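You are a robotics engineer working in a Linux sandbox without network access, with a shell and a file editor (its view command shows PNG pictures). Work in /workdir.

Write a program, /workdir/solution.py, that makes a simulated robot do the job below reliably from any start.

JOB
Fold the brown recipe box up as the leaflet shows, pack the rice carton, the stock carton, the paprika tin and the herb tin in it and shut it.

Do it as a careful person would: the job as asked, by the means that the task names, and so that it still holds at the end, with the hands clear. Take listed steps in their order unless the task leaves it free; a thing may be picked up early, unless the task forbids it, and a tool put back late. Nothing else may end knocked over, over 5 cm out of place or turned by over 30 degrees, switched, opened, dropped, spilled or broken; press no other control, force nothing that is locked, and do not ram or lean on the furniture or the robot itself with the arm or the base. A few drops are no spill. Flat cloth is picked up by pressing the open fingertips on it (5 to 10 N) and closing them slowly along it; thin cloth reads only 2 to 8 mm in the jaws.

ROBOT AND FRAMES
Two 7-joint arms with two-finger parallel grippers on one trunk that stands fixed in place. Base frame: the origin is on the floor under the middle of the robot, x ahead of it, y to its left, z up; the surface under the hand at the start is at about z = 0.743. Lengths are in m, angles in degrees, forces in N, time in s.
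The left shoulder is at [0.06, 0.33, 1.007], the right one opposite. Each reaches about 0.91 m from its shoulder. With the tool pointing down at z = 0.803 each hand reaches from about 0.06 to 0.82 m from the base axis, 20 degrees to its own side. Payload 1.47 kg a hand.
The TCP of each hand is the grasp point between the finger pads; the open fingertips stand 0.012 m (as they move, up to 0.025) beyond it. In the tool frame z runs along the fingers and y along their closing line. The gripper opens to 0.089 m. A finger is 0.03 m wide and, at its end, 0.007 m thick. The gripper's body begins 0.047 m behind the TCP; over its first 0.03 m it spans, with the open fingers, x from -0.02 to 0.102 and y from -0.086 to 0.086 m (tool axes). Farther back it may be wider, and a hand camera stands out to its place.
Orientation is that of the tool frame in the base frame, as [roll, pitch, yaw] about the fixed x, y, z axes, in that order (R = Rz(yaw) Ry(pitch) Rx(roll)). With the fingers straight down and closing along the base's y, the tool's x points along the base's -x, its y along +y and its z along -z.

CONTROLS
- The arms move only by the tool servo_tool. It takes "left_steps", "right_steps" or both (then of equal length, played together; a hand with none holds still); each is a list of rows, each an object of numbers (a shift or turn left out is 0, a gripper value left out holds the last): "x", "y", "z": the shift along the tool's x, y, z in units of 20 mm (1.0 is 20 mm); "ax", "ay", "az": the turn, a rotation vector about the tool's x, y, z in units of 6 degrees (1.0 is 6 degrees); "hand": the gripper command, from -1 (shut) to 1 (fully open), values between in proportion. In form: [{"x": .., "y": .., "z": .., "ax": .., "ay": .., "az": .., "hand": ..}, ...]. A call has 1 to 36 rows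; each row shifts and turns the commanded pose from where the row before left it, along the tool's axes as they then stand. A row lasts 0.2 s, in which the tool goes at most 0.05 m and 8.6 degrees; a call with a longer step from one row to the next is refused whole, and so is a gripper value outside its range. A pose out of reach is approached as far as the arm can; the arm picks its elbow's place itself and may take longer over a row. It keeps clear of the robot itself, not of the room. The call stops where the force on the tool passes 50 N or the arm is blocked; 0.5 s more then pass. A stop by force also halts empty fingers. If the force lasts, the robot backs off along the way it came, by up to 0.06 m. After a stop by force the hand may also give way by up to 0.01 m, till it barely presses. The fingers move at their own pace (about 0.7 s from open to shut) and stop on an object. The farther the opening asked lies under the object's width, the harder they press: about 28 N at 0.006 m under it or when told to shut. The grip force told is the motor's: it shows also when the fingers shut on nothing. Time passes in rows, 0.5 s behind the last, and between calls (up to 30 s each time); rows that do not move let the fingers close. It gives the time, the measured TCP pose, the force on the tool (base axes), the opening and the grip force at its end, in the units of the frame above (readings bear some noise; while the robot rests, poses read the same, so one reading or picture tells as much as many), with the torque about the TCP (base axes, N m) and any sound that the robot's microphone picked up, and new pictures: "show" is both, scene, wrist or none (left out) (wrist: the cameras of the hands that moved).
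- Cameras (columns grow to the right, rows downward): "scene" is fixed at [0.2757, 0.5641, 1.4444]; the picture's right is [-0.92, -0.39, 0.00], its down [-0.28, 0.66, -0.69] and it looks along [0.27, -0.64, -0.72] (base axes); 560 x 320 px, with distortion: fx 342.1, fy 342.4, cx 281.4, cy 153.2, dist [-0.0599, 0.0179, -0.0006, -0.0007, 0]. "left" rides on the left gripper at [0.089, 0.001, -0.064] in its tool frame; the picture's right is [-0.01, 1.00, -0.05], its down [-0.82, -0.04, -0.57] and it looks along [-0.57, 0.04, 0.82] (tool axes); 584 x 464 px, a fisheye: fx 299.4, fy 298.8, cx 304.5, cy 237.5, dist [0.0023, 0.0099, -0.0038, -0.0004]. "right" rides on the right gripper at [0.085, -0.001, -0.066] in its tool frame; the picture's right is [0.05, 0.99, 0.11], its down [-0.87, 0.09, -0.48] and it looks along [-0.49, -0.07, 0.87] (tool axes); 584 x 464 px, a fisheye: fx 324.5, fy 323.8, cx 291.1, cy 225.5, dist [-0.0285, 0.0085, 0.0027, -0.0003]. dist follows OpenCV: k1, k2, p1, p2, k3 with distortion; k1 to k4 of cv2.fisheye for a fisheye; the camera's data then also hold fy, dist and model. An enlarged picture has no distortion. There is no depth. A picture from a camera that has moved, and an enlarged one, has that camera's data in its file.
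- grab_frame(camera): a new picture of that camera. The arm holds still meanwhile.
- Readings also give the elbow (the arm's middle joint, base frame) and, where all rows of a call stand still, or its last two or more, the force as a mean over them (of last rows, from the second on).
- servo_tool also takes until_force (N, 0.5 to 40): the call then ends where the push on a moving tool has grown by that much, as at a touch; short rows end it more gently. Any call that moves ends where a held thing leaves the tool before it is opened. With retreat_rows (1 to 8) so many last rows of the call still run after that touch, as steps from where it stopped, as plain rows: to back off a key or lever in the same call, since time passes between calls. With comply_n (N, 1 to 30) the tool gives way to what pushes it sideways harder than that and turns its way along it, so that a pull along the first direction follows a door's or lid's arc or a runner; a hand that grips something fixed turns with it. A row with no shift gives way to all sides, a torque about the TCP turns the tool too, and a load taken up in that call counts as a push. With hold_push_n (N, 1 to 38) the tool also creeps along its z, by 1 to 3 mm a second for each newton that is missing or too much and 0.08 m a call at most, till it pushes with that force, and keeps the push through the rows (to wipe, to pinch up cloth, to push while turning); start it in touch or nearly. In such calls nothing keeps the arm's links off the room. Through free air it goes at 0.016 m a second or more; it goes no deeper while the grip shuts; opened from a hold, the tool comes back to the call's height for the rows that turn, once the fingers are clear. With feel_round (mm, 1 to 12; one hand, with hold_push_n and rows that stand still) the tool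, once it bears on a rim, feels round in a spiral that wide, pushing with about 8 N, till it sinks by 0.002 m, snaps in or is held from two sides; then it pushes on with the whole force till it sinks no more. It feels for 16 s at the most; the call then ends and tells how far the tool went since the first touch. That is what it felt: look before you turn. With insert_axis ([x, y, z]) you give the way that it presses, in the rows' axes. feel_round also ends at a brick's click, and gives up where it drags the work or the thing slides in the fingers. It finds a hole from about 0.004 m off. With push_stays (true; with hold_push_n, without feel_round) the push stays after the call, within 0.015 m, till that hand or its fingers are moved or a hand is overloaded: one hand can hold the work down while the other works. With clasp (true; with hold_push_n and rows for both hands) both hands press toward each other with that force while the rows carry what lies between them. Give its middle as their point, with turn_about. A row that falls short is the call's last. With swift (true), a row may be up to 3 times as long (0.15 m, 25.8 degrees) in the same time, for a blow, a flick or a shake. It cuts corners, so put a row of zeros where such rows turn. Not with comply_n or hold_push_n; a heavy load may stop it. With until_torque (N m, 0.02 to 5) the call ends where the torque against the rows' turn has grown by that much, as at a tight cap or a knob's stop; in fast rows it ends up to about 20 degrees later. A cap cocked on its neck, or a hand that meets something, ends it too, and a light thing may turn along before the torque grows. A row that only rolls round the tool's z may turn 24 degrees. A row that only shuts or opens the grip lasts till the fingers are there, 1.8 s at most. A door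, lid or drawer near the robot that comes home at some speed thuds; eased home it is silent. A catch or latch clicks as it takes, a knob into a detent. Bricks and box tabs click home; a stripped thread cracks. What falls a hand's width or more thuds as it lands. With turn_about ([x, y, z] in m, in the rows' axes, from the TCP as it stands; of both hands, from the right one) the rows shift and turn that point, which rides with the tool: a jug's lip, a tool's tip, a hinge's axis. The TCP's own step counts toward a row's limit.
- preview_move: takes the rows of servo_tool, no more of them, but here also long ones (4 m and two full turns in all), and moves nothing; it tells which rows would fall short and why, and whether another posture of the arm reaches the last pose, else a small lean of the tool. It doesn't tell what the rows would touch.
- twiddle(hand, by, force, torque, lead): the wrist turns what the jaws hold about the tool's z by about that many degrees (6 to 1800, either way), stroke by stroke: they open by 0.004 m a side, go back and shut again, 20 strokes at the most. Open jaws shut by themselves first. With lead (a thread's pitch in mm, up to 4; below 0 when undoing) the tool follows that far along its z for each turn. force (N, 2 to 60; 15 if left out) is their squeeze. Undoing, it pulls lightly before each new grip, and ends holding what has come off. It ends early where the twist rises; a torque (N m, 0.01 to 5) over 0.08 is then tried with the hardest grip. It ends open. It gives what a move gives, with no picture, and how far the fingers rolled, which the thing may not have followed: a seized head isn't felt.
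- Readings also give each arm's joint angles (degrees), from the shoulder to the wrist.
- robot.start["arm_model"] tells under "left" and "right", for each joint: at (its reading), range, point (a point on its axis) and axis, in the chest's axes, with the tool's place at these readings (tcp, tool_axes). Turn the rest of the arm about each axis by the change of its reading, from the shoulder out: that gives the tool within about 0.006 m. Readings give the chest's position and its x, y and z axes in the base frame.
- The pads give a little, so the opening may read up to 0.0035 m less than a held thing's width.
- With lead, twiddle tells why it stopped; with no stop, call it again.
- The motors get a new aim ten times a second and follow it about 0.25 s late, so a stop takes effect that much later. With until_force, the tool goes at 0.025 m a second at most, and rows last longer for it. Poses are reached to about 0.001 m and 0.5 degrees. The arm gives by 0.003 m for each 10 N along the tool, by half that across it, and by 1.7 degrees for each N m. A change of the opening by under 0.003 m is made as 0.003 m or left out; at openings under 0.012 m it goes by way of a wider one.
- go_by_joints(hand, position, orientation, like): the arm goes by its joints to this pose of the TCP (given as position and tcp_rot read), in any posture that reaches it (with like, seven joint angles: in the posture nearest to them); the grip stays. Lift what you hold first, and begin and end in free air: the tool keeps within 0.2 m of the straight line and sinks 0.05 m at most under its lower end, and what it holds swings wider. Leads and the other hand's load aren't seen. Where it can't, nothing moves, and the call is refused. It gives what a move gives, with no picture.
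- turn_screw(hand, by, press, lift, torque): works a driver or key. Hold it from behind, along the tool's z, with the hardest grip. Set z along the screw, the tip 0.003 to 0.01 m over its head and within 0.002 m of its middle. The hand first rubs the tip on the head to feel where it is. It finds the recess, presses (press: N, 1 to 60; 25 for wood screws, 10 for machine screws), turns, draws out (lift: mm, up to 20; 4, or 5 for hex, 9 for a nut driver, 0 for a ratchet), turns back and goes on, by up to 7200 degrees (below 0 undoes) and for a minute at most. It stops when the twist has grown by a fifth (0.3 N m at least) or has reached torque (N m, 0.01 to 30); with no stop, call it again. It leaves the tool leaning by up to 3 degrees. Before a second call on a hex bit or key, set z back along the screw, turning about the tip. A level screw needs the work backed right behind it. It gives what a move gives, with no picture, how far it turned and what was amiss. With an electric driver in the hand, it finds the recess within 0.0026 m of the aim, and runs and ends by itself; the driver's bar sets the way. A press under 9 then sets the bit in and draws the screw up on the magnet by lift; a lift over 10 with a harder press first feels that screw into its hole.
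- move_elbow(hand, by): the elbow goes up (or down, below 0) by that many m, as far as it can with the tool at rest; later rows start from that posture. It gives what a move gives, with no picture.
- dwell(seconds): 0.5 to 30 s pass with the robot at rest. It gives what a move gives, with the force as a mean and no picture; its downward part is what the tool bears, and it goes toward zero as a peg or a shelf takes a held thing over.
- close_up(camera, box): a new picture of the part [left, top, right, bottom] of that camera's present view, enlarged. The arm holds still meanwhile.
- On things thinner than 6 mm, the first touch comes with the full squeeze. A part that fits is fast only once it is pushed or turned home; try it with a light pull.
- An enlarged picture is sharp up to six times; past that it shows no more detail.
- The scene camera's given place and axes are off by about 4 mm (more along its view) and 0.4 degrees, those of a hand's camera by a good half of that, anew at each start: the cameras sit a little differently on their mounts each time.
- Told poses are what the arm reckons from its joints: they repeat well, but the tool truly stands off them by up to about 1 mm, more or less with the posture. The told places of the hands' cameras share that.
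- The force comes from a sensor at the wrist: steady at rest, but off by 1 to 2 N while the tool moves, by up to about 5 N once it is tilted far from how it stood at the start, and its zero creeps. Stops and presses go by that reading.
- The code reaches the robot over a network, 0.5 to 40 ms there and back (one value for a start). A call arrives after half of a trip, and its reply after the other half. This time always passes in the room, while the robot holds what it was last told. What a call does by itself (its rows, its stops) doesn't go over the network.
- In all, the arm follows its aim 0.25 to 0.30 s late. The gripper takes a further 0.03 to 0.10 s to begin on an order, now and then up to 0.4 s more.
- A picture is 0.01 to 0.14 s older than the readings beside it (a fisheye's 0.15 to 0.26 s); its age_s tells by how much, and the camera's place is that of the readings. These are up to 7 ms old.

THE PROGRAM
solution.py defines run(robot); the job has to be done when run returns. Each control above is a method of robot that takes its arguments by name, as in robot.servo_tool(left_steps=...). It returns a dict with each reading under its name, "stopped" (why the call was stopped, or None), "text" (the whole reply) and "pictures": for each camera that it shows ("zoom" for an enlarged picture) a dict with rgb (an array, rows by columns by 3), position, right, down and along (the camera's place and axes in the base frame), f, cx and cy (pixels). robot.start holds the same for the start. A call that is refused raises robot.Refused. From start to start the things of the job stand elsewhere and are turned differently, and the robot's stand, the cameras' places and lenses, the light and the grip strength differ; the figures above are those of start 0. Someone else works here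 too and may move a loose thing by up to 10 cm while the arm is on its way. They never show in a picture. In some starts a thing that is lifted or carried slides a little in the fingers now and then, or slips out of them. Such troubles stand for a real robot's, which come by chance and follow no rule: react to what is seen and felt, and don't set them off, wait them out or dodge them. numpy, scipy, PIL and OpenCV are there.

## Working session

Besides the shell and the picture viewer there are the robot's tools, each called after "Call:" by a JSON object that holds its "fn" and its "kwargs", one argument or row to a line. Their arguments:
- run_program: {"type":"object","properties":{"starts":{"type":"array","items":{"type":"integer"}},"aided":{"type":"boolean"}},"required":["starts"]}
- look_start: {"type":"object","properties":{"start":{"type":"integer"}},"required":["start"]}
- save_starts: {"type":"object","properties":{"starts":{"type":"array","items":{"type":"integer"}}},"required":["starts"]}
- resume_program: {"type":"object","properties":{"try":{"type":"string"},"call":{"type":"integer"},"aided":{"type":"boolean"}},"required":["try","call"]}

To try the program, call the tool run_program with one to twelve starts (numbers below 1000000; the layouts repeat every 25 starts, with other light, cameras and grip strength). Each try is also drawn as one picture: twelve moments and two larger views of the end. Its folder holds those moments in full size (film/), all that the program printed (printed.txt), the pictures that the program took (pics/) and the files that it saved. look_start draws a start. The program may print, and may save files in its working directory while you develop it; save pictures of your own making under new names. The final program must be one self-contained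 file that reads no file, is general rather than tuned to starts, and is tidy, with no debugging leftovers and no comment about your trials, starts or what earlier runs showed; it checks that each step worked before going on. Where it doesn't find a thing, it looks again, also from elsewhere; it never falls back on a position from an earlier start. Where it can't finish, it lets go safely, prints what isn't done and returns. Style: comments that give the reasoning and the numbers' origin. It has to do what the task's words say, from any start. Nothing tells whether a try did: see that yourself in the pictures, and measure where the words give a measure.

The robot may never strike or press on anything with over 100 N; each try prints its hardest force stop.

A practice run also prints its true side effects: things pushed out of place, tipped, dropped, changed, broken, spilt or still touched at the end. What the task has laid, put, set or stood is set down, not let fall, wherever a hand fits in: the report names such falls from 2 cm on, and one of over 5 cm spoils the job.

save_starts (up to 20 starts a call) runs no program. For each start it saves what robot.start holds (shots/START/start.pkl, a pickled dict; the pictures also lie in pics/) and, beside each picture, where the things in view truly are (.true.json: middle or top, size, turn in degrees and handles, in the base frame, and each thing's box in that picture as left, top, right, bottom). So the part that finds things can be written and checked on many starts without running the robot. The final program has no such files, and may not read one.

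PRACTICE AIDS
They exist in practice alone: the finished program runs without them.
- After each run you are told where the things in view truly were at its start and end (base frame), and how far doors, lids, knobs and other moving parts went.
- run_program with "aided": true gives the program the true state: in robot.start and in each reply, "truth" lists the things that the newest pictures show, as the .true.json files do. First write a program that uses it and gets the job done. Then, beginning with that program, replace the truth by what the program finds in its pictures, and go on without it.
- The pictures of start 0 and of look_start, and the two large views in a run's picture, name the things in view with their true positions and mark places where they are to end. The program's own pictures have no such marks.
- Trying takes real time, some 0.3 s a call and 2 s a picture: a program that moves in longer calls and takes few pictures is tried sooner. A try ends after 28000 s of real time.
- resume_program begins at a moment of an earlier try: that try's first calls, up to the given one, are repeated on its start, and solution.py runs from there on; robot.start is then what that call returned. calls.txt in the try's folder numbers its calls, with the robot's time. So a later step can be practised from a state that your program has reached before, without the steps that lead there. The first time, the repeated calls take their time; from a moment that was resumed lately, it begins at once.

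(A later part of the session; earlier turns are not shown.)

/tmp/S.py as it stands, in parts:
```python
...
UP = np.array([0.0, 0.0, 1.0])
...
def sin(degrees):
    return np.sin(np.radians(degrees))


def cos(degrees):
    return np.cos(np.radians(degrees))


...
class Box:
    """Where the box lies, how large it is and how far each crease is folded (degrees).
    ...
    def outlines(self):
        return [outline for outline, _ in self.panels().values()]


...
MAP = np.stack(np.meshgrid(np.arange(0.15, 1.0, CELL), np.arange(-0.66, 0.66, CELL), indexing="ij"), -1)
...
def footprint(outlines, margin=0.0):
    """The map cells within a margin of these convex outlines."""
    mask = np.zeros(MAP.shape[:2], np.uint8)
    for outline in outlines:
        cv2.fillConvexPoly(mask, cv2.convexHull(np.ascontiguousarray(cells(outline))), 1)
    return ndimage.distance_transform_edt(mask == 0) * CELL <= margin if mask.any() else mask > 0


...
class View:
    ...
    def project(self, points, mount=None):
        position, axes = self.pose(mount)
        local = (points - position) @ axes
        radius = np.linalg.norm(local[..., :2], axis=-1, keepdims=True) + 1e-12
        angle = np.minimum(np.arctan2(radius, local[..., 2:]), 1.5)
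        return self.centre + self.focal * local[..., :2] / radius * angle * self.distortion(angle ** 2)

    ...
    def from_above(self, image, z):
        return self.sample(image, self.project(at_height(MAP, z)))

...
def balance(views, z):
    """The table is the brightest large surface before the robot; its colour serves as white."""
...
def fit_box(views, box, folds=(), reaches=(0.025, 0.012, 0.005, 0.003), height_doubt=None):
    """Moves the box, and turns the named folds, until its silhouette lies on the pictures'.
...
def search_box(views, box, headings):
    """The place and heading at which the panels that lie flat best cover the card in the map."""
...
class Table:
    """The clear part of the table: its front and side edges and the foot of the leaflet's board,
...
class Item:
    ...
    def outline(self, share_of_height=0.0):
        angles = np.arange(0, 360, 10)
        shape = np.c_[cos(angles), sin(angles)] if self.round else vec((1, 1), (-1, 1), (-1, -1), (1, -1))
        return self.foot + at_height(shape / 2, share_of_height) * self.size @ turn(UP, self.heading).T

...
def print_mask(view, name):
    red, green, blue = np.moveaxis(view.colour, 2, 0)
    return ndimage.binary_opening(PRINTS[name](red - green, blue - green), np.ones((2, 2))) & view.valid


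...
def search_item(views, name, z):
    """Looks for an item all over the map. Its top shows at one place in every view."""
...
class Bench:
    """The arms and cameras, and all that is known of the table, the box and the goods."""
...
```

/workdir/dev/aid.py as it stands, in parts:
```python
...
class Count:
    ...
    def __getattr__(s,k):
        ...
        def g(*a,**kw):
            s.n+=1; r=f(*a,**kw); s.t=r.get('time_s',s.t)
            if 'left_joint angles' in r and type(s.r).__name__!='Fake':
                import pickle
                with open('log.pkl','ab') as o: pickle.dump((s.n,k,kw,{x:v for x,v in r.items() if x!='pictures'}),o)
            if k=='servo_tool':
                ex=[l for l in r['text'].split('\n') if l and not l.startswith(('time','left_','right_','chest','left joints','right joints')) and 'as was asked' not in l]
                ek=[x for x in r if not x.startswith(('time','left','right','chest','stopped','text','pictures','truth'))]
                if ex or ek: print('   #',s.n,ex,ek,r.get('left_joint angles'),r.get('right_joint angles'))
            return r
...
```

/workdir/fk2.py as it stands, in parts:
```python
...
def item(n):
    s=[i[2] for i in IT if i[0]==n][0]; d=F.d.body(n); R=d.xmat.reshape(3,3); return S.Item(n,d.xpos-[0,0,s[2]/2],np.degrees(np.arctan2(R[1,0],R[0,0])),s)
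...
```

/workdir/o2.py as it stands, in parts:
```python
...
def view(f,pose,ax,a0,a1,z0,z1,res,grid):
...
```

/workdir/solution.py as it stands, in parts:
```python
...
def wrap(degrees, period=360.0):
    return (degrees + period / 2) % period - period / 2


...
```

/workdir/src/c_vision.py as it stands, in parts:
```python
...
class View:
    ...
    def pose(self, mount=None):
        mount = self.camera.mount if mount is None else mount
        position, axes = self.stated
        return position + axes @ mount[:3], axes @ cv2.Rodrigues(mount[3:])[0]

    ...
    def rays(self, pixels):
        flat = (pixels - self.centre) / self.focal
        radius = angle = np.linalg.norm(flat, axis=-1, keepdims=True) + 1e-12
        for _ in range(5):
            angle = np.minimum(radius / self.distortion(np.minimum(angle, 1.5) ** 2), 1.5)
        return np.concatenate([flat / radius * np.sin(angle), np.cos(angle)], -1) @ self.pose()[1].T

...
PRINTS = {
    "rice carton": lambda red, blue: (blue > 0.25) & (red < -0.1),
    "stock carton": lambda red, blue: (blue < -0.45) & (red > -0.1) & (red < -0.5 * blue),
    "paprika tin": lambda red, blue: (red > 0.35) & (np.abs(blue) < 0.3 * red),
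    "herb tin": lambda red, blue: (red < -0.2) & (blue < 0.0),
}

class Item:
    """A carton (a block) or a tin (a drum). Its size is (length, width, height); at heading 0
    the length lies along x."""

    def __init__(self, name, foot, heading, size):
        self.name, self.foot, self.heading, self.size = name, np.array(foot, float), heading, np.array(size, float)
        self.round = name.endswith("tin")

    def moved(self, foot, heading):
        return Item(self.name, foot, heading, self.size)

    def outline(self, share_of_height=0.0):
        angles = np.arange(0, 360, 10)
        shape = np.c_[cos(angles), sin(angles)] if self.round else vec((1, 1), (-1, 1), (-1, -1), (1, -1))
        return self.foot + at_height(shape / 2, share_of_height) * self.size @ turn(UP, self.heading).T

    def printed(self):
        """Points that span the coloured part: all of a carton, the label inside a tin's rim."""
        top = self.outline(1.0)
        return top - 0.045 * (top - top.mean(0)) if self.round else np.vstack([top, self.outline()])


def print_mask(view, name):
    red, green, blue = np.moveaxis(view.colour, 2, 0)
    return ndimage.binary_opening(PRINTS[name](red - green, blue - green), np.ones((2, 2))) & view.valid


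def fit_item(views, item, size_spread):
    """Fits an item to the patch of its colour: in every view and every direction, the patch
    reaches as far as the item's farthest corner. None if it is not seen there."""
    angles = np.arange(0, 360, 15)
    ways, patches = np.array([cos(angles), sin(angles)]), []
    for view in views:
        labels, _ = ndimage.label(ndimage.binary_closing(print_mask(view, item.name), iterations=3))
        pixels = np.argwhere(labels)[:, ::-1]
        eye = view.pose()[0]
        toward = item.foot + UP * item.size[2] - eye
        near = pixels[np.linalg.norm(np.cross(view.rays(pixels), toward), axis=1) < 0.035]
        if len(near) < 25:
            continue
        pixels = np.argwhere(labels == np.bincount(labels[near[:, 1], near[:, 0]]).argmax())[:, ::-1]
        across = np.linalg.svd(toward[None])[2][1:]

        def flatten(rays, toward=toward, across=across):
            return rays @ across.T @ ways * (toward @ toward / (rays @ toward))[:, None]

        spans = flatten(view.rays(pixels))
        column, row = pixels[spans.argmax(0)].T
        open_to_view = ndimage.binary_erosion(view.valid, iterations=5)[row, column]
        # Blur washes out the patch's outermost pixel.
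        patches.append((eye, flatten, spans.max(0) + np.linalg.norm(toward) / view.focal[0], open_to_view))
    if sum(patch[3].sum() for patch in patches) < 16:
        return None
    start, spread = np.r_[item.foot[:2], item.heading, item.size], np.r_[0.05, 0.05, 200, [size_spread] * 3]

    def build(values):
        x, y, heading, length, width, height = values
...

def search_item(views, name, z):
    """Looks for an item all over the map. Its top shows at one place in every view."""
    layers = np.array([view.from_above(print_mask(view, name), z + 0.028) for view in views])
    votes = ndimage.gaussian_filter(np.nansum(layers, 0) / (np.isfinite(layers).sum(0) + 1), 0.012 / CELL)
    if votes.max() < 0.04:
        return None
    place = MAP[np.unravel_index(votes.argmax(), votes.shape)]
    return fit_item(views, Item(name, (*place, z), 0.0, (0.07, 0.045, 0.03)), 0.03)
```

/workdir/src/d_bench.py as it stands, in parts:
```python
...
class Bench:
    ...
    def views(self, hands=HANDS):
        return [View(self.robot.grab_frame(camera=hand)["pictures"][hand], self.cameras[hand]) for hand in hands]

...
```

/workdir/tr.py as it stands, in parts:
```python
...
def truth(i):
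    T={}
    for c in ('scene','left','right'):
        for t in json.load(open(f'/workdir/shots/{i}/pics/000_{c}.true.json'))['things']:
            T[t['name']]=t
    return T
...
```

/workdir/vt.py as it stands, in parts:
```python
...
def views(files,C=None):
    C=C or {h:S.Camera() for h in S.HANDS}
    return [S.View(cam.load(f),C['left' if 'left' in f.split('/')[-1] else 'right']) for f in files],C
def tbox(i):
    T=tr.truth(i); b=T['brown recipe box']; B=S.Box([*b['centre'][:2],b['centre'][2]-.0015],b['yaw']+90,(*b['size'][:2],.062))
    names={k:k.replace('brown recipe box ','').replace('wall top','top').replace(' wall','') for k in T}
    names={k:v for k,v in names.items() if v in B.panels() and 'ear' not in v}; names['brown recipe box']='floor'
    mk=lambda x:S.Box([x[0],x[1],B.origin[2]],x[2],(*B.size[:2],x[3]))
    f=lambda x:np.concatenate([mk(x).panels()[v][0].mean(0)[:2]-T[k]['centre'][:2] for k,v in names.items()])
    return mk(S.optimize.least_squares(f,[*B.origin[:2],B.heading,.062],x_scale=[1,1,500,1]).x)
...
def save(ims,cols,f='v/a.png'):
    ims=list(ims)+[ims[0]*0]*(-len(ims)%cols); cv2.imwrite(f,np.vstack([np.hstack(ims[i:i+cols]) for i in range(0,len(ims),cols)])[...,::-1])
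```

```bash
cd /workdir && ls && ls runs | tail -20 && cat rep.py | head -60 && cat mont.py && cat z.sh
```

```text
MUJOCO_LOG.TXT
__pycache__
cam.py
dev
exp
fk.py
fk.sh
fk2.py
kin.py
mk.sh
mont.py
o1.py
o2.py
o3.py
pics
rep.py
runs
shots
solution.py
src
start0
tq.py
tr.py
v
vt.py
z.sh
029_start24
030_start24
031_start24
032_start24
033_start24
034_start24
035_start24
036_start24
037_start24
038_start24
039_start24
040_start24
041_start24
042_start24
043_start24
044_start12
044_start16
044_start19
044_start21
045_start21
"""my own rough physics stand-in of box + hands, for clearance checks (dev only)"""
import mujoco, numpy as np, cv2, types
from scipy.spatial.transform import Rotation as Rot
from scipy.spatial import ConvexHull
import os; JOINTS=os.environ.get('Q')
def load(*parts):
    m=types.ModuleType('S'); src=''.join(open(f'/workdir/src/{p}.py').read() for p in parts)
    open('/tmp/S.py','w').write(src); exec(compile(src,'/tmp/S.py','exec'),m.__dict__); return m
def bx(x,y,z): return [(a,b,c) for a in x for b in y for c in z]
def ring(rx,ry,z,x0=0,n=12,p=1): return [(x0+rx*np.sign(np.cos(t))*abs(np.cos(t))**p,ry*np.sign(np.sin(t))*abs(np.sin(t))**p,z) for t in np.arange(n)*2*np.pi/n]
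BODY={'body':ring(25,52,-48,3,16,.5)+ring(32,52,-100,1,16,.6)+ring(38,47,-152,0,16,.8),'wrist':ring(40,40,-152)+ring(42,42,-290),'plug':bx((-9,9),(-54,0),(-176,-158)),
 'mic':bx((-57,-30),(-20,20),(-121,-84)),'cam':[(x,y,z) for y in(-15,15) for x,z in((74,-78),(100,-58),(114,-84),(90,-102))],'rod':bx((34,38),(-5,5),(-130,-118))+bx((82,86),(-5,5),(-98,-86))}
def FING(s): return {'pad':bx((-15.5,15.5),(0,s*6.5),(-41,0))+bx((-8.5,8.5),(s*13,),(-41,-9)),
   'link':bx((-14,14),(s*2,s*15),(-50,-41))+bx((-9,9),(s*22,s*32),(-67,-57))}
def KN(s): return bx((-6.5,6.5),(s*28,s*52),(-75,-62))
class Fake:
    class Refused(Exception): pass
    def __init__(s,S,box,edge=None,items=(),frac=0.53,strength=1.0,mu_f=0.8,mu_c=0.4,folded=False,seed=0,heading=0,y=0):
        ty=y
        s.S=S; s.size=box.size; s.z=box.origin[2]; s.frac=frac; s.rng=np.random.default_rng(seed)
        P=S.cut_pattern(*box.size); s.P=P; meshes=[]; s.verts={}
        def geom(name,v,extra):
            v=np.array(v,float); s.verts[name]=v
            meshes.append(f'<mesh name="{name}" vertex="{" ".join("%.5f"%x for x in v.ravel())}"/>'); return f'<geom name="{name}" type="mesh" mesh="{name}" {extra}/>'
        s.clen={}
        def body(n):
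            par,c,w,o=P[n]; o=np.array(o)
            on=o[np.abs((o-c)@w)<1e-6]; s.clen[n]=np.linalg.norm(on[0]-on[-1]) if par else 0
            q=Rot.from_matrix(box.axes).as_quat(scalar_first=True)
            x=f'<body name="{n}"'+(f' pos="{box.origin[0]} {box.origin[1]} {s.z+0.0015}" quat="{q[0]} {q[1]} {q[2]} {q[3]}"><joint type="free" armature="0.00002"/>' if par is None else
              f'><joint name="{n}" pos="{c[0]} {c[1]} 0" axis="{w[1]} {-w[0]} 0" armature="0.00004" damping="{0.02*s.clen[n]}" stiffness="1" frictionloss="{0.1*s.clen[n]*strength}" range="-170 175"/>')
            x+=geom(n,[(u,v,z) for u,v in o for z in(-.0014,.0014)],f'density="150" friction="{mu_c}" contype="1" conaffinity="15"')
            return x+''.join(body(k) for k in P if P[k][0]==n)+'</body>'
        xml=body('floor'); eq=''; act=''
        for i,h in enumerate(S.HANDS):
            y=0.2-0.4*i; at=f'friction="{mu_f}" contype="{2<<i}" conaffinity="{9+(4>>i)}" density="0"'
            xml+=f'<body name="m{h}" mocap="true" pos="0.44 {y} 1.03" quat="0 0 1 0"/><body name="{h}" gravcomp="1" pos="0.44 {y} 1.03" quat="0 0 1 0"><freejoint/><inertial pos="0 0 0" mass="1" diaginertia=".01 .01 .01"/>'
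            for k,v in BODY.items(): xml+=geom(f'{h[0].upper()}.{k}',np.array(v)/1000,at)
            for sg in(-1,1):
                for k,G in(('f',FING(sg)),('k',{'kn':KN(sg)})):
                    xml+=f'<body gravcomp="1"><inertial pos="0 0 0" mass=".05" diaginertia=".0001 .0001 .0001"/><joint name="{h}{k}y{sg}" type="slide" axis="0 {sg} 0" armature=".3" damping="60"/><joint name="{h}{k}z{sg}" type="slide" axis="0 0 1" armature=".3" damping="100"/>'
                    xml+=''.join(geom(f'{h[0].upper()}.{n}{"-+"[sg>0]}',np.array(v)/1000,at) for n,v in G.items())+'</body>'
                    act+=f'<position name="{h}{k}y{sg}" joint="{h}{k}y{sg}" kp="20000" forcerange="-24 24"/><position name="{h}{k}z{sg}" joint="{h}{k}z{sg}" kp="40000"/>'
            xml+='</body>'
            eq+=f'<weld body1="m{h}" body2="{h}" solref="-1050 -70" solimp=".5 .5 .001"/><joint joint1="{h}fy1" joint2="{h}fy-1" solref=".003 1"/>'
            eq+=''.join(f'<joint name="{h} {k}" joint1="{h} {k}" polycoef="1.5708 0 0 0 0" active="false" solref=".004 1" solimp=".99 .99 .001"/>' for k in('outer','top','inner'))
        for n,p,sz,m in items: xml+=f'<body name="{n}" pos="{p[0]} {p[1]} {p[2]}"><freejoint/>'+geom(n,ring(sz[0]/2,sz[0]/2,-sz[2]/2,n=36)+ring(sz[0]/2,sz[0]/2,sz[2]/2,n=36) if 'tin' in n else bx(*[(-a/2,a/2) for a in sz]),f'mass="{m}" friction=".4" contype="1" conaffinity="15"')+'</body>'
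        edge=box.origin[0]-box.width/2-0.03 if edge is None else edge; s.edge=edge
        s.m=m=mujoco.MjModel.from_xml_string(f'<mujoco><option timestep="0.001" integrator="implicitfast" cone="elliptic" impratio="10"/><default><geom solref=".003 1" solimp=".97 .995 .0005"/></default><asset>{"".join(meshes)}</asset><worldbody><geom name="table" type="box" size=".4 .5 .02" pos="{edge+.4*S.cos(heading)} {ty+.4*S.sin(heading)} {s.z-.02}" euler="0 0 {heading}" friction=".35" contype="8" conaffinity="7"/><geom name="plate" type="box" size=".15 .46 .05" pos=".01 0 .70" contype="8" conaffinity="7"/>{xml}</worldbody><equality>{eq}</equality><actuator>{act}</actuator></mujoco>')
        s.d=d=mujoco.MjData(m); s.names=[n for n in P if n!='floor']; s.j=np.array([m.joint(n).id for n in s.names]); s.q=m.jnt_qposadr[s.j]
        s.My=np.array([s.clen[n] for n in s.names])*1.05*strength; s.peak=np.zeros(len(s.j)); s.rest=np.zeros(len(s.j))
        s.cmd={h:(d.mocap_pos[i].copy(),np.diag([-1.,1,-1])) for i,h in enumerate(S.HANDS)}; s.w={h:.089 for h in S.HANDS}; s.wa=dict(s.w)
        s.locked={h:False for h in S.HANDS}; s.sound=''
        if folded:
            for i,n in enumerate(s.names):
                if n in('front','back') or n.split()[-1] in('ear','outer','top','inner'):
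                    d.qpos[s.q[i]]=np.pi/2; s.peak[i]=np.radians(130 if n in('front','back') else 160 if 'ear' in n else 90); s.rest[i]=s.peak[i]*.52
        s.hg={h:[g for g in range(m.ngeom) if m.geom(g).name[:2]==h[0].upper()+'.'] for h in S.HANDS}
        s.og=[g for g in range(m.ngeom) if m.geom(g).name[1]!='.']; s.gn=[m.geom(g).name for g in range(m.ngeom)]
        s.ai={h:[(m.actuator(f'{h}{k}y{sg}').id,m.actuator(f'{h}{k}z{sg}').id,k) for sg in(-1,1) for k in 'fk'] for h in S.HANDS}
import sys
from PIL import Image, ImageDraw
def mont(files,out,cols=3,scale=1.0):
    ims=[Image.open(f).convert('RGB') for f in files]
    ims=[im.resize((int(im.width*scale),int(im.height*scale)),Image.LANCZOS) for im in ims]
    w=max(i.width for i in ims);h=max(i.height for i in ims)
    rows=(len(ims)+cols-1)//cols
    W=Image.new('RGB',(w*cols,h*rows))
    for i,im in enumerate(ims):
        ImageDraw.Draw(im).text((3,3),files[i].split('/')[-1],fill=(255,255,0))
        W.paste(im,((i%cols)*w,(i//cols)*h))
    W.save(out)
if __name__=='__main__':
    mont(sys.argv[4:],sys.argv[1],int(sys.argv[2]),float(sys.argv[3]))
#!/bin/bash
# z.sh cols scale idx... : montage of the last run's zoom pictures (1-based index), or pattern via PAT
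R=${RUN:-$(ls -d runs/* | tail -1)}; c=$1; s=$2; shift 2; rm -f v/a.png
F=($(ls $R/pics/*${PAT:-zoom}.png)); L=(); if [ $# = 0 ]; then L=("${F[@]}"); else for i in "$@"; do L+=("${F[$((i-1))]}"); done; fi
python mont.py v/a.png $c $s "${L[@]}"
```

```bash
cd /workdir && cat tr.py && python - <<'E'
import tr
T=tr.truth(0)
for k,v in T.items(): print(k,{a:b for a,b in v.items() if a not in('name','box')})
E
ls runs/044_start12 runs/044_start12/film; head -20 runs/044_start12/calls.txt
```

```text
import json,pickle
def truth(i):
    T={}
    for c in ('scene','left','right'):
        for t in json.load(open(f'/workdir/shots/{i}/pics/000_{c}.true.json'))['things']:
            T[t['name']]=t
    return T
def start(i): return pickle.load(open(f'/workdir/shots/{i}/start.pkl','rb'))
brown recipe box {'centre': [0.5, -0.021, 0.745], 'size': [0.211, 0.131, 0.003], 'yaw': -118.0, 'tilt': 0, 'foot_top_z': [0.743, 0.746]}
rice carton {'centre': [0.494, 0.267, 0.759], 'size': [0.05, 0.1, 0.032], 'yaw': -88.0, 'tilt': 0, 'foot_top_z': [0.743, 0.775]}
brown recipe box inside {'top': [0.504, -0.023, 0.746], 'size': [0.167, 0.104], 'yaw': -118.0}
stock carton {'centre': [0.667, 0.204, 0.756], 'size': [0.041, 0.071, 0.026], 'yaw': 137.0, 'tilt': 0, 'foot_top_z': [0.743, 0.769]}
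paprika tin {'centre': [0.413, -0.347, 0.759], 'size': [0.049, 0.049, 0.031], 'yaw': -99.0, 'tilt': 0, 'foot_top_z': [0.743, 0.775]}
herb tin {'centre': [0.656, -0.356, 0.759], 'size': [0.049, 0.049, 0.031], 'yaw': -96.0, 'tilt': 0, 'foot_top_z': [0.743, 0.775]}
brown recipe box left front ear {'centre': [0.477, 0.14, 0.745], 'handles': [[0.491, 0.16, 0.745]], 'moves': 'turns', 'axis': [0.89, -0.46, 0.0], 'pivot': [0.461, 0.115, 0.745], 'now': -0.0, 'shut_open': [90.0, 0.0]}
brown recipe box right inner wall {'centre': [0.405, -0.204, 0.745], 'handles': [[0.394, -0.225, 0.745]], 'moves': 'turns', 'axis': [-0.89, 0.46, 0.0], 'pivot': [0.419, -0.177, 0.745], 'now': 0.0, 'shut_open': [90.0, 0.0]}
brown recipe box right wall top {'centre': [0.421, -0.174, 0.745], 'moves': 'turns', 'axis': [-0.89, 0.46, 0.0], 'pivot': [0.422, -0.171, 0.745], 'now': 0.0, 'shut_open': [90.0, 0.0]}
brown recipe box right outer wall {'centre': [0.437, -0.143, 0.745], 'moves': 'turns', 'axis': [-0.89, 0.46, 0.0], 'pivot': [0.451, -0.115, 0.745], 'now': 0.0, 'shut_open': [90.0, 0.0]}
brown recipe box front wall {'centre': [0.415, 0.024, 0.745], 'moves': 'turns', 'axis': [0.46, 0.89, 0.0], 'pivot': [0.442, 0.009, 0.745], 'now': 0.0, 'shut_open': [90.0, 0.0]}
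brown recipe box right back ear {'centre': [0.524, -0.182, 0.745], 'handles': [[0.509, -0.202, 0.745]], 'moves': 'turns', 'axis': [-0.89, 0.46, 0.0], 'pivot': [0.54, -0.157, 0.745], 'now': 0.0, 'shut_open': [90.0, 0.0]}
brown recipe box left outer wall {'centre': [0.564, 0.1, 0.745], 'moves': 'turns', 'axis': [0.89, -0.46, 0.0], 'pivot': [0.549, 0.072, 0.745], 'now': 0.0, 'shut_open': [90.0, 0.0]}
brown recipe box left wall top {'centre': [0.58, 0.131, 0.745], 'moves': 'turns', 'axis': [0.89, -0.46, 0.0], 'pivot': [0.578, 0.128, 0.745], 'now': 0.0, 'shut_open': [90.0, 0.0]}
brown recipe box right front ear {'centre': [0.354, -0.094, 0.745], 'handles': [[0.347, -0.117, 0.745]], 'moves': 'turns', 'axis': [-0.89, 0.46, 0.0], 'pivot': [0.366, -0.067, 0.745], 'now': -0.0, 'shut_open': [90.0, 0.0]}
brown recipe box left inner wall {'centre': [0.596, 0.162, 0.745], 'handles': [[0.607, 0.182, 0.745]], 'moves': 'turns', 'axis': [0.89, -0.46, 0.0], 'pivot': [0.582, 0.134, 0.745], 'now': 0.0, 'shut_open': [90.0, 0.0]}
runs/044_start12:
calls.txt
film
film.png
log.pkl
pics
printed.txt
solution.py

runs/044_start12/film:
00_0s.png
01_7s.png
02_7s.png
03_8s.png
04_8s.png
05_12s.png
06_12s.png
07_16s.png
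08_16s.png
09_20s.png
10_20s.png
11_20s.png
1 2.1 s go_by_joints
2 4.2 s go_by_joints
3 7.1 s servo_tool
4 7.9 s servo_tool
5 10.9 s servo_tool
6 11.7 s servo_tool
7 15.0 s servo_tool
8 15.8 s servo_tool
9 19.2 s servo_tool
10 19.9 s servo_tool
```

```bash
cd /workdir && cat > dev/w.py <<'E'


# ---- dev wrapper: logs to dev.txt, makes no calls of its own
import pickle, time, traceback
np.set_printoptions(precision=1, suppress=True, linewidth=250)
def say(*a):
    with open('dev.txt','a') as o: print(f'[{LOG.n} {LOG.t:.0f}s]',*a,file=o)
class Log:
    def __init__(s,r): s.r=r; s.n=N0; s.start=r.start; s.Refused=r.Refused; s.t=0; s.T={}; s.fresh={}
    def __getattr__(s,k):
        f=getattr(s.r,k)
        def g(*a,**kw):
            s.n+=1; r=f(*a,**kw); s.t=r.get('time_s',s.t)
            if k!='grab_frame': s.fresh={}
            for t in (r.get('truth') or []) if r.get('pictures') else []: s.T[t['name']]=s.fresh[t['name']]=t
            with open('log.pkl','ab') as o: pickle.dump((s.n,k,kw,{x:v for x,v in r.items() if x!='pictures'}),o)
            if k=='servo_tool':
                ex=[l for l in r['text'].split('\n') if l and not l.startswith(('time','left_','right_','chest','left joints','right joints')) and 'as was asked' not in l]
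                if ex: say('   #',str(ex)[:200])
            return r
        return g
def short(n): return n.replace('brown recipe box ','').replace('wall top','top').replace(' wall','').replace(' flap','')
def compare(b,tag):
    T=LOG.fresh; t=T.get('brown recipe box'); F={short(k):v['now'] for k,v in T.items() if 'now' in v}
    ab=lambda k:''.join(w[0] for w in k.split()) if ' ' in k else k
    say(tag,'at',b.origin[:2]*1000,'%.1f'%b.heading,'err',t and ((b.origin-t['centre'])[:2]*1000,round(wrap(b.heading-t['yaw']-90),1),t['tilt']),
        ' '.join(f'{ab(k)}={v:.0f}'+(f'({b.folds[k]-v:+.0f})' if k in b.folds else '') for k,v in sorted(F.items()) if abs(v)>1.5))
def hook(owner,name,after=None,save=False):
    f=owner[name] if isinstance(owner,dict) else getattr(owner,name)
    def g(*a,**k):
        if not after: say('>',name,*[x for x in a[1:] if isinstance(x,(str,int,float))])
        if save:
            b=a[0]; st={x:v for x,v in vars(b).items() if x not in('robot','arms')},{x:v for x,v in vars(b.arms).items() if x not in('robot','reply')}
            pickle.dump(flat(st),open(f'state_{LOG.n}.pkl','wb'))
        r=f(*a,**k)
        if after: after(r,*a,**k)
        return r
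    g.__name__=name
    owner.__setitem__(name,g) if isinstance(owner,dict) else setattr(owner,name,g)
def flat(x):
    if type(x) in(list,tuple): return type(x)(map(flat,x))
    if type(x) is dict: return {k:flat(v) for k,v in x.items()}
    if type(x).__name__ in('Pose','Box','Item','Table','Camera','Grasp'): return {'__c':type(x).__name__,**flat(vars(x))}
    return x
def unflat(x):
    if type(x) in(list,tuple): return type(x)(map(unflat,x))
    if type(x) is dict:
        d={k:unflat(v) for k,v in x.items()}
        if '__c' not in d: return d
        c=globals()[d.pop('__c')]; o=c.__new__(c); vars(o).update(d); return o
    return x
def item_seen(r,views,item,*a,**k):
    t=LOG.fresh.get(item.name) or LOG.T.get(item.name)
    say('  item',item.name,r and (r.foot[:2]*1000,r.size*1000),'err',r and t and ((r.foot-t['centre'])[:2]*1000,0 if r.round else round(wrap(r.heading-t['yaw']-90,180)),(r.size-np.array(t['size'])[[1,0,2]])*1000))
_run=run
def run(robot):
    global LOG,STEPS
    LOG=Log(robot); G=globals()
    hook(G,'fit_box',lambda r,*a,**k:compare(r[0],'  fit %d %.2f'%(len(a[0]),r[1])))
    hook(G,'fit_item',item_seen)
    for n in HOOKS.split():
        if n in G: hook(G,n,save=True)
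    STEPS=tuple((n,G.get(f.__name__,f)) for n,f in STEPS)[FIRST:LAST+1]
    if STATE:
        init=Bench.__init__
        def again(s,r):
            init(s,r); a,b=unflat(pickle.loads(STATE)); vars(s).update(a); vars(s.arms).update(b)
        Bench.__init__=again
    if PRE: STEPS=(('pre',lambda bench:exec(PRE,G,{'bench':bench})),)+STEPS
    try: _run(LOG)
    except Exception: print(traceback.format_exc()[-700:])
    LOG.grab_frame(camera='scene'); say('end',{short(k):round(v['now']) for k,v in LOG.fresh.items() if 'now' in v})
HOOKS='lay_out raise_walls fold_ears fold_sides pack fold_wings slide raise_back_wall raise_front_wall hold_front_wall fold_ear nudge_back_wall clamp_ears stand_side_up roll_side_in seat_tabs pack_item pick carry shove set_aside fold_wing shut_lid'
E
cat > dv.py <<'E'
"""dv.py first last [try call [pre]] -> dev solution.py"""
import sys,glob,py_compile
a=sys.argv[1:]; s=''.join(open(f).read() for f in sorted(glob.glob('src/*.py')))+open('dev/w.py').read()
st=open(f'runs/{a[2]}/state_{a[3]}.pkl','rb').read() if len(a)>2 else None
s+=f'FIRST,LAST,N0,PRE,STATE={a[0]},{a[1]},{a[3] if st else 0},{a[4] if len(a)>4 else None!r},{st!r}\n'
open('solution.py','w').write(s); py_compile.compile('solution.py',doraise=True)
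E
python - <<'E'
import vt,glob,numpy as np,time,tr
S=vt.S
for i in (12,16,19,21):
    f=sorted(glob.glob(f'/workdir/runs/044_start{i}/pics/*t.png')); 
    V,C=vt.views(f[4:12]); t=time.time()
    b=S.Box((.5,0,.743),0,(.21,.136,.062)); S.balance(V,.743)
    b,sh=S.fit_box(V,S.search_box(V,b,range(-180,180,5)),height_doubt=.01); tb=vt.tbox(i); b.origin[2]=tb.origin[2]
    b,sh=S.fit_box(V,b,reaches=(.005,.003),height_doubt=1e-5)
    it={n:S.search_item(V,n,b.origin[2]) for n in S.PRINTS}; T=tr.truth(i)
    cov=S.footprint(b.outlines(),.008)|S.footprint([x.outline() for x in it.values()],.025)
    tab=S.Table(V,b.origin[2],cov)
    print(i,len(f),round(sh,2),(b.origin-tb.origin)*1000,(np.array(b.size)-tb.size)*1000,tab.heading,[round(p,3) for w,p in tab.edges],time.time()-t)
    for n,r in it.items():
        if n in T: print('  ',n,(r.foot-T[n]['centre'])[:2]*1000,(r.size-np.array(T[n]['size'])[[1,0,2]])*1000)
E
```

```text
12 10 0.91 [-0.1  1.1 -0. ] [ 0.8  0.5 -0.9] -6.200000000000049 [np.float64(0.359), np.float64(-0.299), np.float64(-0.455), np.float64(-0.857)] 5.104019403457642
   rice carton [-0.6  0.9] [-1.1 -1.7  0.5]
   stock carton [0.3 1.3] [-1.5 -2.5  0.1]
   paprika tin [-0.4  1.4] [-0.4 -0.4  1.4]
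   herb tin [-0.6  0.3] [0.9 0.9 1. ]
16 10 0.94 [ 0.3  0.4 -0. ] [ 0.9  0.7 -0.4] 4.399999999999913 [np.float64(0.305), np.float64(-0.281), np.float64(-0.476), np.float64(-0.814)] 4.562087535858154
   rice carton [-0.6  2.1] [-4.3 -2.5  0.2]
   stock carton [ 1.5 -0.5] [-7.1 -3.4  3.7]
   paprika tin [0.2 0.5] [-0.5 -0.5  1.1]
   herb tin [ 0.4 -0.2] [-1.3 -1.3  0.7]
19 10 0.95 [ 0.2 -0.6 -0. ] [ 2.1  0.3 -0.2] -2.000000000000064 [np.float64(0.403), np.float64(-0.382), np.float64(-0.373), np.float64(-0.919)] 5.07220458984375
   rice carton [ 0.5 -0.1] [-1.  -1.1  0.7]
   stock carton [ 0.4 -0.8] [-1.8 -1.7  0.5]
   paprika tin [ 0.8 -0.3] [1.  1.  0.4]
   herb tin [-0.4 -0.9] [-0. -0.  1.]Traceback (most recent call last):
  File "<stdin>", line 10, in <module>
AttributeError: 'NoneType' object has no attribute 'outline'
```

```bash
cd /workdir && ls runs/044_start21/pics; python - <<'E'
import vt,glob,numpy as np,time,tr
S=vt.S
for i in (16,21,):
    f=sorted(glob.glob(f'/workdir/runs/044_start{i}/pics/*t.png')); 
    V,C=vt.views(f[2:12]); t=time.time()
    b=S.Box((.5,0,.743),0,(.21,.136,.062)); S.balance(V,.743)
    b,sh=S.fit_box(V,S.search_box(V,b,range(-180,180,5)),height_doubt=.01); tb=vt.tbox(i); b.origin[2]=tb.origin[2]
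    b,sh=S.fit_box(V,b,reaches=(.005,.003),height_doubt=1e-5)
    it={n:S.search_item(V,n,b.origin[2]) for n in S.PRINTS}; T=tr.truth(i)
    for n,r in it.items():
        if n in T: print('  ',n,T[n]['centre'],r and ((r.foot-T[n]['centre'])[:2]*1000,(r.size-np.array(T[n]['size'])[[1,0,2]])*1000))
E
```

```text
000_left.json
000_left.png
000_right.json
000_right.png
000_scene.json
000_scene.png
005_left.json
005_left.png
005_right.json
005_right.png
005_scene.json
005_scene.png
007_left.json
007_left.png
007_right.json
007_right.png
007_scene.json
007_scene.png
009_left.json
009_left.png
009_right.json
009_right.png
009_scene.json
009_scene.png
011_left.json
011_left.png
011_right.json
011_right.png
011_scene.json
011_scene.png
   rice carton [0.381, 0.431, 0.748] (array([-0.1,  1.3]), array([-3.8, -3.1,  0.3]))
   stock carton [0.629, 0.39, 0.745] (array([1.5, 0.5]), array([-5.2, -3.8,  1.4]))
   paprika tin [0.628, -0.096, 0.747] (array([0. , 0.4]), array([-0.1, -0.1,  0.9]))
   herb tin [0.479, -0.181, 0.747] (array([ 0.4, -0.1]), array([-1.1, -1.1,  1. ]))
   rice carton [0.513, 0.318, 0.756] (array([1.6, 0.3]), array([-0.2, -1.9,  0.5]))
   stock carton [0.528, -0.298, 0.754] (array([-0.3, -1.6]), array([-3.7, -9.2,  2.5]))
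   paprika tin [0.724, -0.253, 0.756] (array([-0.6, -1.1]), array([0.4, 0.4, 0.7]))
   herb tin [0.746, 0.292, 0.756] None
```

```bash
cd /workdir && python - <<'E'
import vt,glob,numpy as np,time,tr,cv2
S=vt.S
ims=[]
for i,names in ((21,('herb tin','stock carton')),(16,('rice carton','stock carton'))):
    f=sorted(glob.glob(f'/workdir/runs/044_start{i}/pics/*t.png')); 
    V,C=vt.views(f[2:12]); S.balance(V,.743); T=tr.truth(i)
    for n in names:
        row=[];row2=[]
        for v in V:
            p=v.project(np.array(T[n]['centre']))
            c=cv2.getRectSubPix(v.rgb.astype(np.uint8),(130,130),tuple(p)); m=cv2.getRectSubPix(np.uint8(np.dstack([S.print_mask(v,n)*255,v.valid*60,v.valid*60])),(130,130),tuple(p))
            row.append(c); row2.append(m)
        ims+=row+row2
vt.save(ims,8)
E
```

```text
(no output)
```

View /workdir/v/a.png

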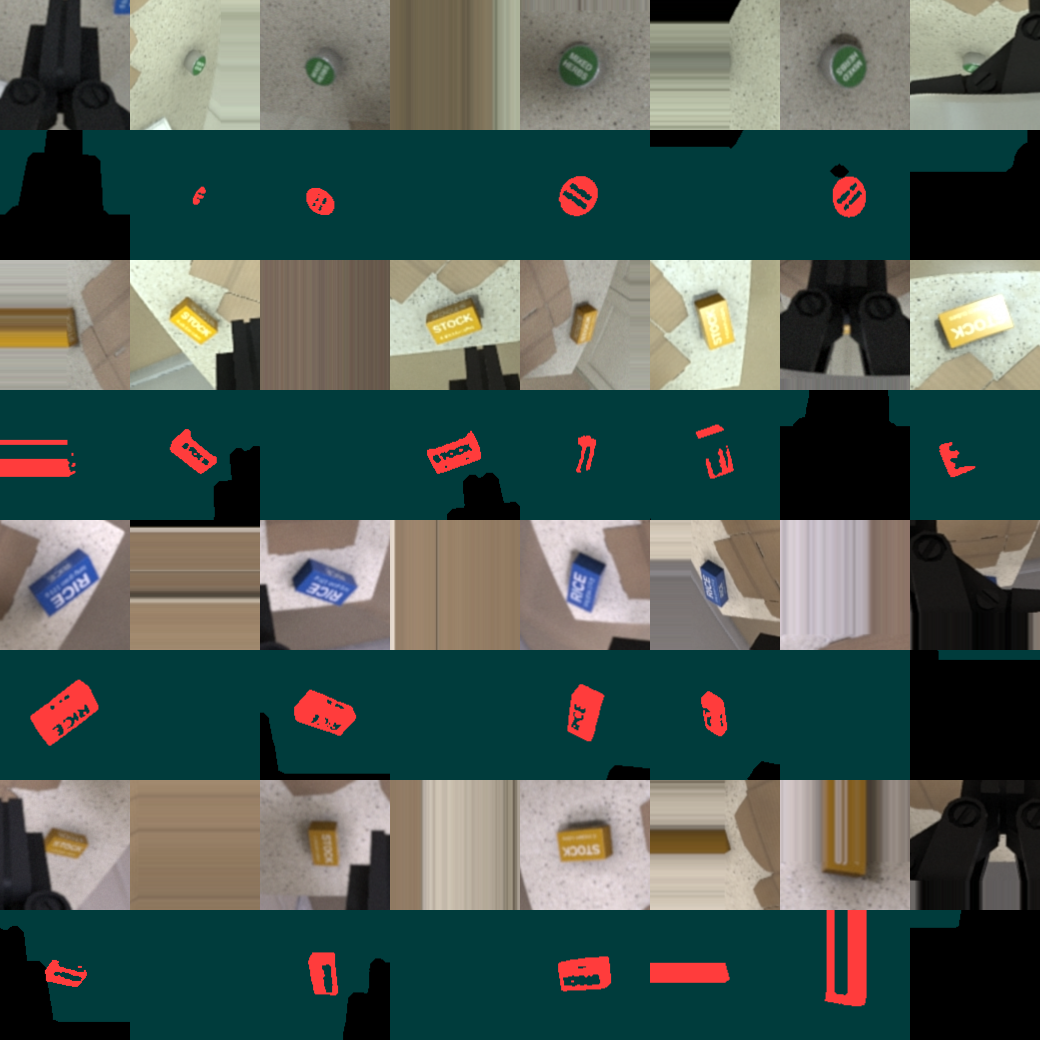

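```bash
cd /workdir && python - <<'E'
import vt,glob,numpy as np,time,tr,cv2
from scipy import ndimage
S=vt.S
i=21
f=sorted(glob.glob(f'/workdir/runs/044_start{i}/pics/*t.png')); 
V,C=vt.views(f[2:12]); S.balance(V,.743); T=tr.truth(i); z=.741
print({h:c.white for h,c in C.items()})
name='herb tin'
layers = np.array([view.from_above(S.print_mask(view, name), z + 0.028) for view in V])
votes = ndimage.gaussian_filter(np.nansum(layers, 0) / (np.isfinite(layers).sum(0) + 1), 0.012 / S.CELL)
print(votes.max(), S.MAP[np.unravel_index(votes.argmax(), votes.shape)])
ims=[]
for v in V:
    im=v.rgb.astype(np.uint8).copy()
    for n,c in zip(S.PRINTS,((0,255,255),(255,0,255),(255,255,0),(255,0,0))): im[S.print_mask(v,n)]=c
    ims.append(cv2.resize(im,None,fx=.55,fy=.55))
vt.save(ims,4)
E
```

```text
{'left': array([154.2, 152.3, 143.4], dtype=float32), 'right': array([199. , 206.3, 181.5], dtype=float32)}
0.5010139689615469 [0.7 0.3]
```

View /workdir/v/a.png

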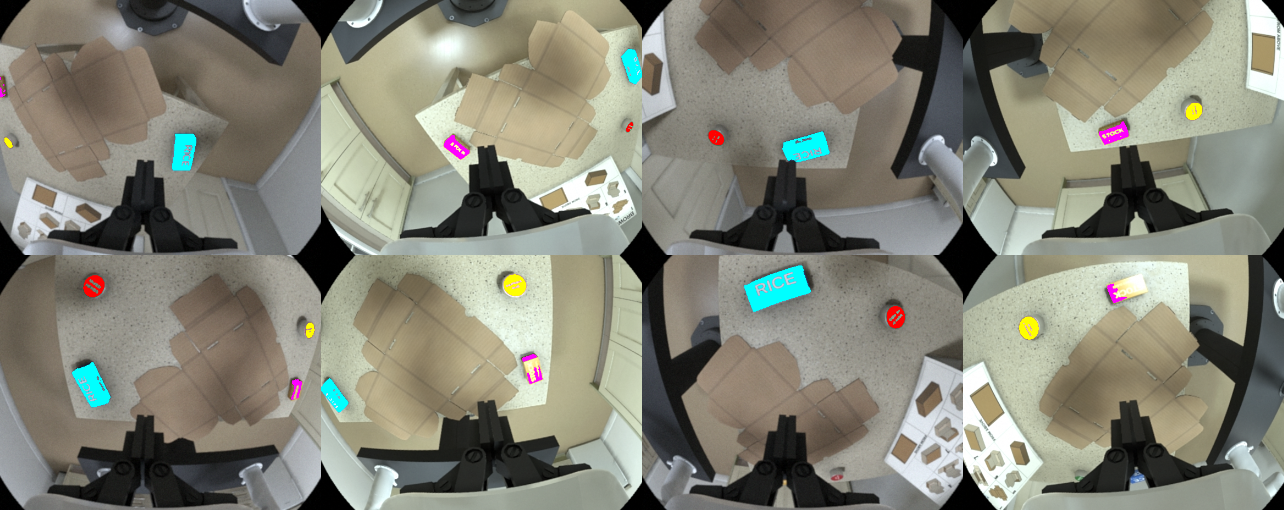

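```bash
cd /workdir && python - <<'E'
import vt,glob,numpy as np,time,tr,cv2
from scipy import ndimage
S=vt.S; np.set_printoptions(precision=3)
i=21
f=sorted(glob.glob(f'/workdir/runs/044_start{i}/pics/*t.png')); 
V,C=vt.views(f[2:12]); S.balance(V,.743); T=tr.truth(i); z=.741
b=S.Box((.5,0,.743),0,(.21,.136,.062))
b,sh=S.fit_box(V,S.search_box(V,b,range(-180,180,5)),height_doubt=.01); tb=vt.tbox(i); b.origin[2]=tb.origin[2]
b,sh=S.fit_box(V,b,reaches=(.005,.003),height_doubt=1e-5)
ls=S.optimize.least_squares
def g(*a,**k):
    r=ls(*a,**k); print(r.x,r.cost,r.nfev,np.median(abs(r.fun))); return r
S.optimize.least_squares=g
print(S.search_item(V,'herb tin',b.origin[2]))
v=V[7]; p=v.project(np.array(T['stock carton']['centre'])).astype(int)
for dx in range(-34,40,6): print(v.rgb[p[1]-10-int(dx*.35),p[0]+dx], end=' ')
E
```

```text
[ 0.747  0.292 12.261 -0.051  0.045  0.032] 6.6131780872948625 29 0.15296476870830614
None
[113. 101.  53.] [239. 206.  96.] [255. 248. 161.] [255. 255. 186.] [255. 255. 188.] [255. 255. 206.] [255. 255. 234.] [255. 255. 250.] [255. 255. 255.] [255. 255. 255.] [255. 254. 255.] [230. 241. 226.] [230. 246. 235.] 
```

```bash
cd /workdir && python - <<'E'
s=open('src/c_vision.py').read()
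a=s.index('    def printed(self):'); b=s.index('def search_item')
s=s[:a]+'''    def printed(self):
        """Points that span the coloured part, less ROUNDING on every side: all of a carton, the
        label inside a tin's rim."""
        size = self.size * (0.955 if self.round else 1) - 2 * ROUNDING
        core = Item(self.name, self.foot + UP * (self.size[2] if self.round else ROUNDING), self.heading, size)
        return core.outline() if self.round else np.vstack([core.outline(1.0), core.outline()])


def print_mask(view, name):
    red, green, blue = np.moveaxis(view.colour, 2, 0)
    return ndimage.binary_opening(PRINTS[name](red - green, blue - green), np.ones((2, 2))) & view.valid


class Patch:
    """An item's coloured patch in a view, as how far it reaches (m) in each of 24 directions."""

    WAYS = np.array([cos(np.arange(0, 360, 15)), sin(np.arange(0, 360, 15))])

    def __init__(self, view, item):
        self.eye, self.in_view = view.pose()[0], np.zeros(24, bool)
        self.toward = item.foot + UP * item.size[2] - self.eye
        self.across = np.linalg.svd(self.toward[None])[2][1:].T @ self.WAYS
        labels, _ = ndimage.label(ndimage.binary_closing(print_mask(view, item.name), iterations=3))
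        pixels = np.argwhere(labels)
        near = pixels[np.linalg.norm(np.cross(view.rays(pixels[:, ::-1]), self.toward), axis=1) < 0.035]
        if len(near) < 25:
            return
        patch = labels == np.bincount(labels[tuple(near.T)]).argmax()
        # Glare whitens glossy print, so the item may reach as far as the glare that touches the patch.
        glare = ndimage.binary_dilation(patch, iterations=60, mask=view.rgb.max(2) > 250)
        spans, with_glare = (self.spans(view.rays(np.argwhere(mask)[:, ::-1])) for mask in (patch, glare))
        self.in_view = ndimage.binary_erosion(view.valid, iterations=5)[patch][spans.argmax(0)]
        # Blur washes out the outermost pixel.
        pixel = np.linalg.norm(self.toward) / view.focal[0]
        self.least, self.most = spans.max(0) + pixel, with_glare.max(0) + pixel

    def spans(self, rays):
        return rays @ self.across * (self.toward @ self.toward / (rays @ self.toward))[:, None]

    def errors(self, points):
        spans = self.spans(points - self.eye).max(0) + ROUNDING
        return (spans - 0.9 * np.clip(spans, self.least, self.most) - 0.1 * self.least)[self.in_view]


def fit_item(views, item, size_spread):
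    """Fits an item to its patches: in every view and every direction, the patch reaches as far
    as the item's farthest corner. None if it is not seen there."""
    patches = [patch for patch in (Patch(view, item) for view in views) if patch.in_view.any()]
    if sum(patch.in_view.sum() for patch in patches) < 16:
        return None
    start, spread = np.r_[item.foot[:2], item.heading, item.size], np.r_[0.05, 0.05, 200, [size_spread] * 3]

    def build(values):
        x, y, heading, length, width, height = values
        return Item(item.name, (x, y, item.foot[2]), heading, np.abs((length, length if item.round else width, height)))

    def errors(values):
        points = build(values).printed()
        return np.concatenate([patch.errors(points) for patch in patches])

    best = min((optimize.least_squares(lambda v: np.r_[errors(v) / 0.0015, (v - start) / spread],
                                       start + (0, 0, turned, 0, 0, 0), x_scale=spread, loss="soft_l1")
                for turned in ((0,) if item.round else (0, 60, -60))), key=lambda result: result.cost)
    found = build(best.x)
    if found.size[1] > found.size[0]:
        found = Item(item.name, found.foot, found.heading + 90, found.size[[1, 0, 2]])
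    return found if np.median(np.abs(errors(best.x))) < 0.002 and found.size.min() > 0.015 else None


'''+s[b:]
s=s.replace('''}


class Item:''','''}
# Blur rounds a patch's corners by about three pixels, which is this much on the table.
ROUNDING = 0.004


class Item:''')
open('src/c_vision.py','w').write(s)
E
python - <<'E'
import os; os.chdir('/workdir')
import vt,glob,numpy as np,time,tr
S=vt.S
for i in (12,16,19,21):
    f=sorted(glob.glob(f'/workdir/runs/044_start{i}/pics/*t.png')); 
    V,C=vt.views(f[2:12]); t=time.time()
    b=S.Box((.5,0,.743),0,(.21,.136,.062)); S.balance(V,.743)
    b,sh=S.fit_box(V,S.search_box(V,b,range(-180,180,5)),height_doubt=.01); tb=vt.tbox(i); b.origin[2]=tb.origin[2]
    b,sh=S.fit_box(V,b,reaches=(.005,.003),height_doubt=1e-5)
    it={n:S.search_item(V,n,b.origin[2]) for n in S.PRINTS}; T=tr.truth(i)
    cov=S.footprint(b.outlines(),.008)|S.footprint([x.outline() for x in it.values()],.025)
    tab=S.Table(V,b.origin[2],cov)
    print(i,len(f),round(sh,2),(b.origin-tb.origin)*1000,(np.array(b.size)-tb.size)*1000,round(tab.heading,1),[round(float(p),3) for w,p in tab.edges],time.time()-t)
    for n,r in it.items():
        if n in T: print('  ',n,(r.foot-T[n]['centre'])[:2]*1000,(r.size-np.array(T[n]['size'])[[1,0,2]])*1000)
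E
```

```text
12 10 0.91 [-0.1  1.1 -0. ] [ 0.9  0.5 -0.9] -6.2 [0.358, -0.3, -0.456, -0.858] 6.33846116065979
   rice carton [-0.4  0.7] [1.7 1.  2.1]
   stock carton [0.1 1.5] [1.2 0.7 1.5]
   paprika tin [-0.5  1.4] [-1.2 -1.2  0.9]
   herb tin [-0.6  0.2] [0.4 0.4 1.3]
16 10 0.93 [ 0.2  0.2 -0. ] [ 0.8  0.6 -0.3] 4.4 [0.305, -0.281, -0.474, -0.814] 5.9496941566467285
   rice carton [0.2 0.8] [-0.3 -0.1  1.5]
   stock carton [1.3 0.2] [-1.7 -1.6  2.7]
   paprika tin [0.  0.4] [-0.8 -0.8  0.6]
   herb tin [ 0.4 -0.1] [-1.8 -1.8  0.7]
19 10 0.94 [ 0.3 -0.6 -0. ] [ 2.   0.3 -0.1] -2.0 [0.403, -0.382, -0.373, -0.92] 6.114401817321777
   rice carton [ 0.7 -0.2] [1.8 1.8 2.3]
   stock carton [ 0.5 -0.4] [1.1 0.8 2.2]
   paprika tin [ 0.7 -0.3] [0.1 0.1 0.5]
   herb tin [-0.  -0.5] [-0.9 -0.9  1.5]
21 10 0.78 [ 0.2 -0.  -0. ] [ 1.3  0.5 -0.1] 0.8 [0.391, -0.361, -0.395, -0.897] 6.0768959522247314
   rice carton [1.5 0.2] [2.6 1.4 1.5]
   stock carton [-0.4 -1.5] [-1.1 -5.2  3.5]
   paprika tin [-0.8 -1. ] [-0.3 -0.3  0.5]
   herb tin [ 1.3 -0.3] [-0.3 -0.3  0.5]
```

```bash
cd /workdir && sed -i 's/^ROUNDING = 0.004/ROUNDING = 0.003/' src/c_vision.py && python dv.py 0 4
```

```text
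(no output)
```

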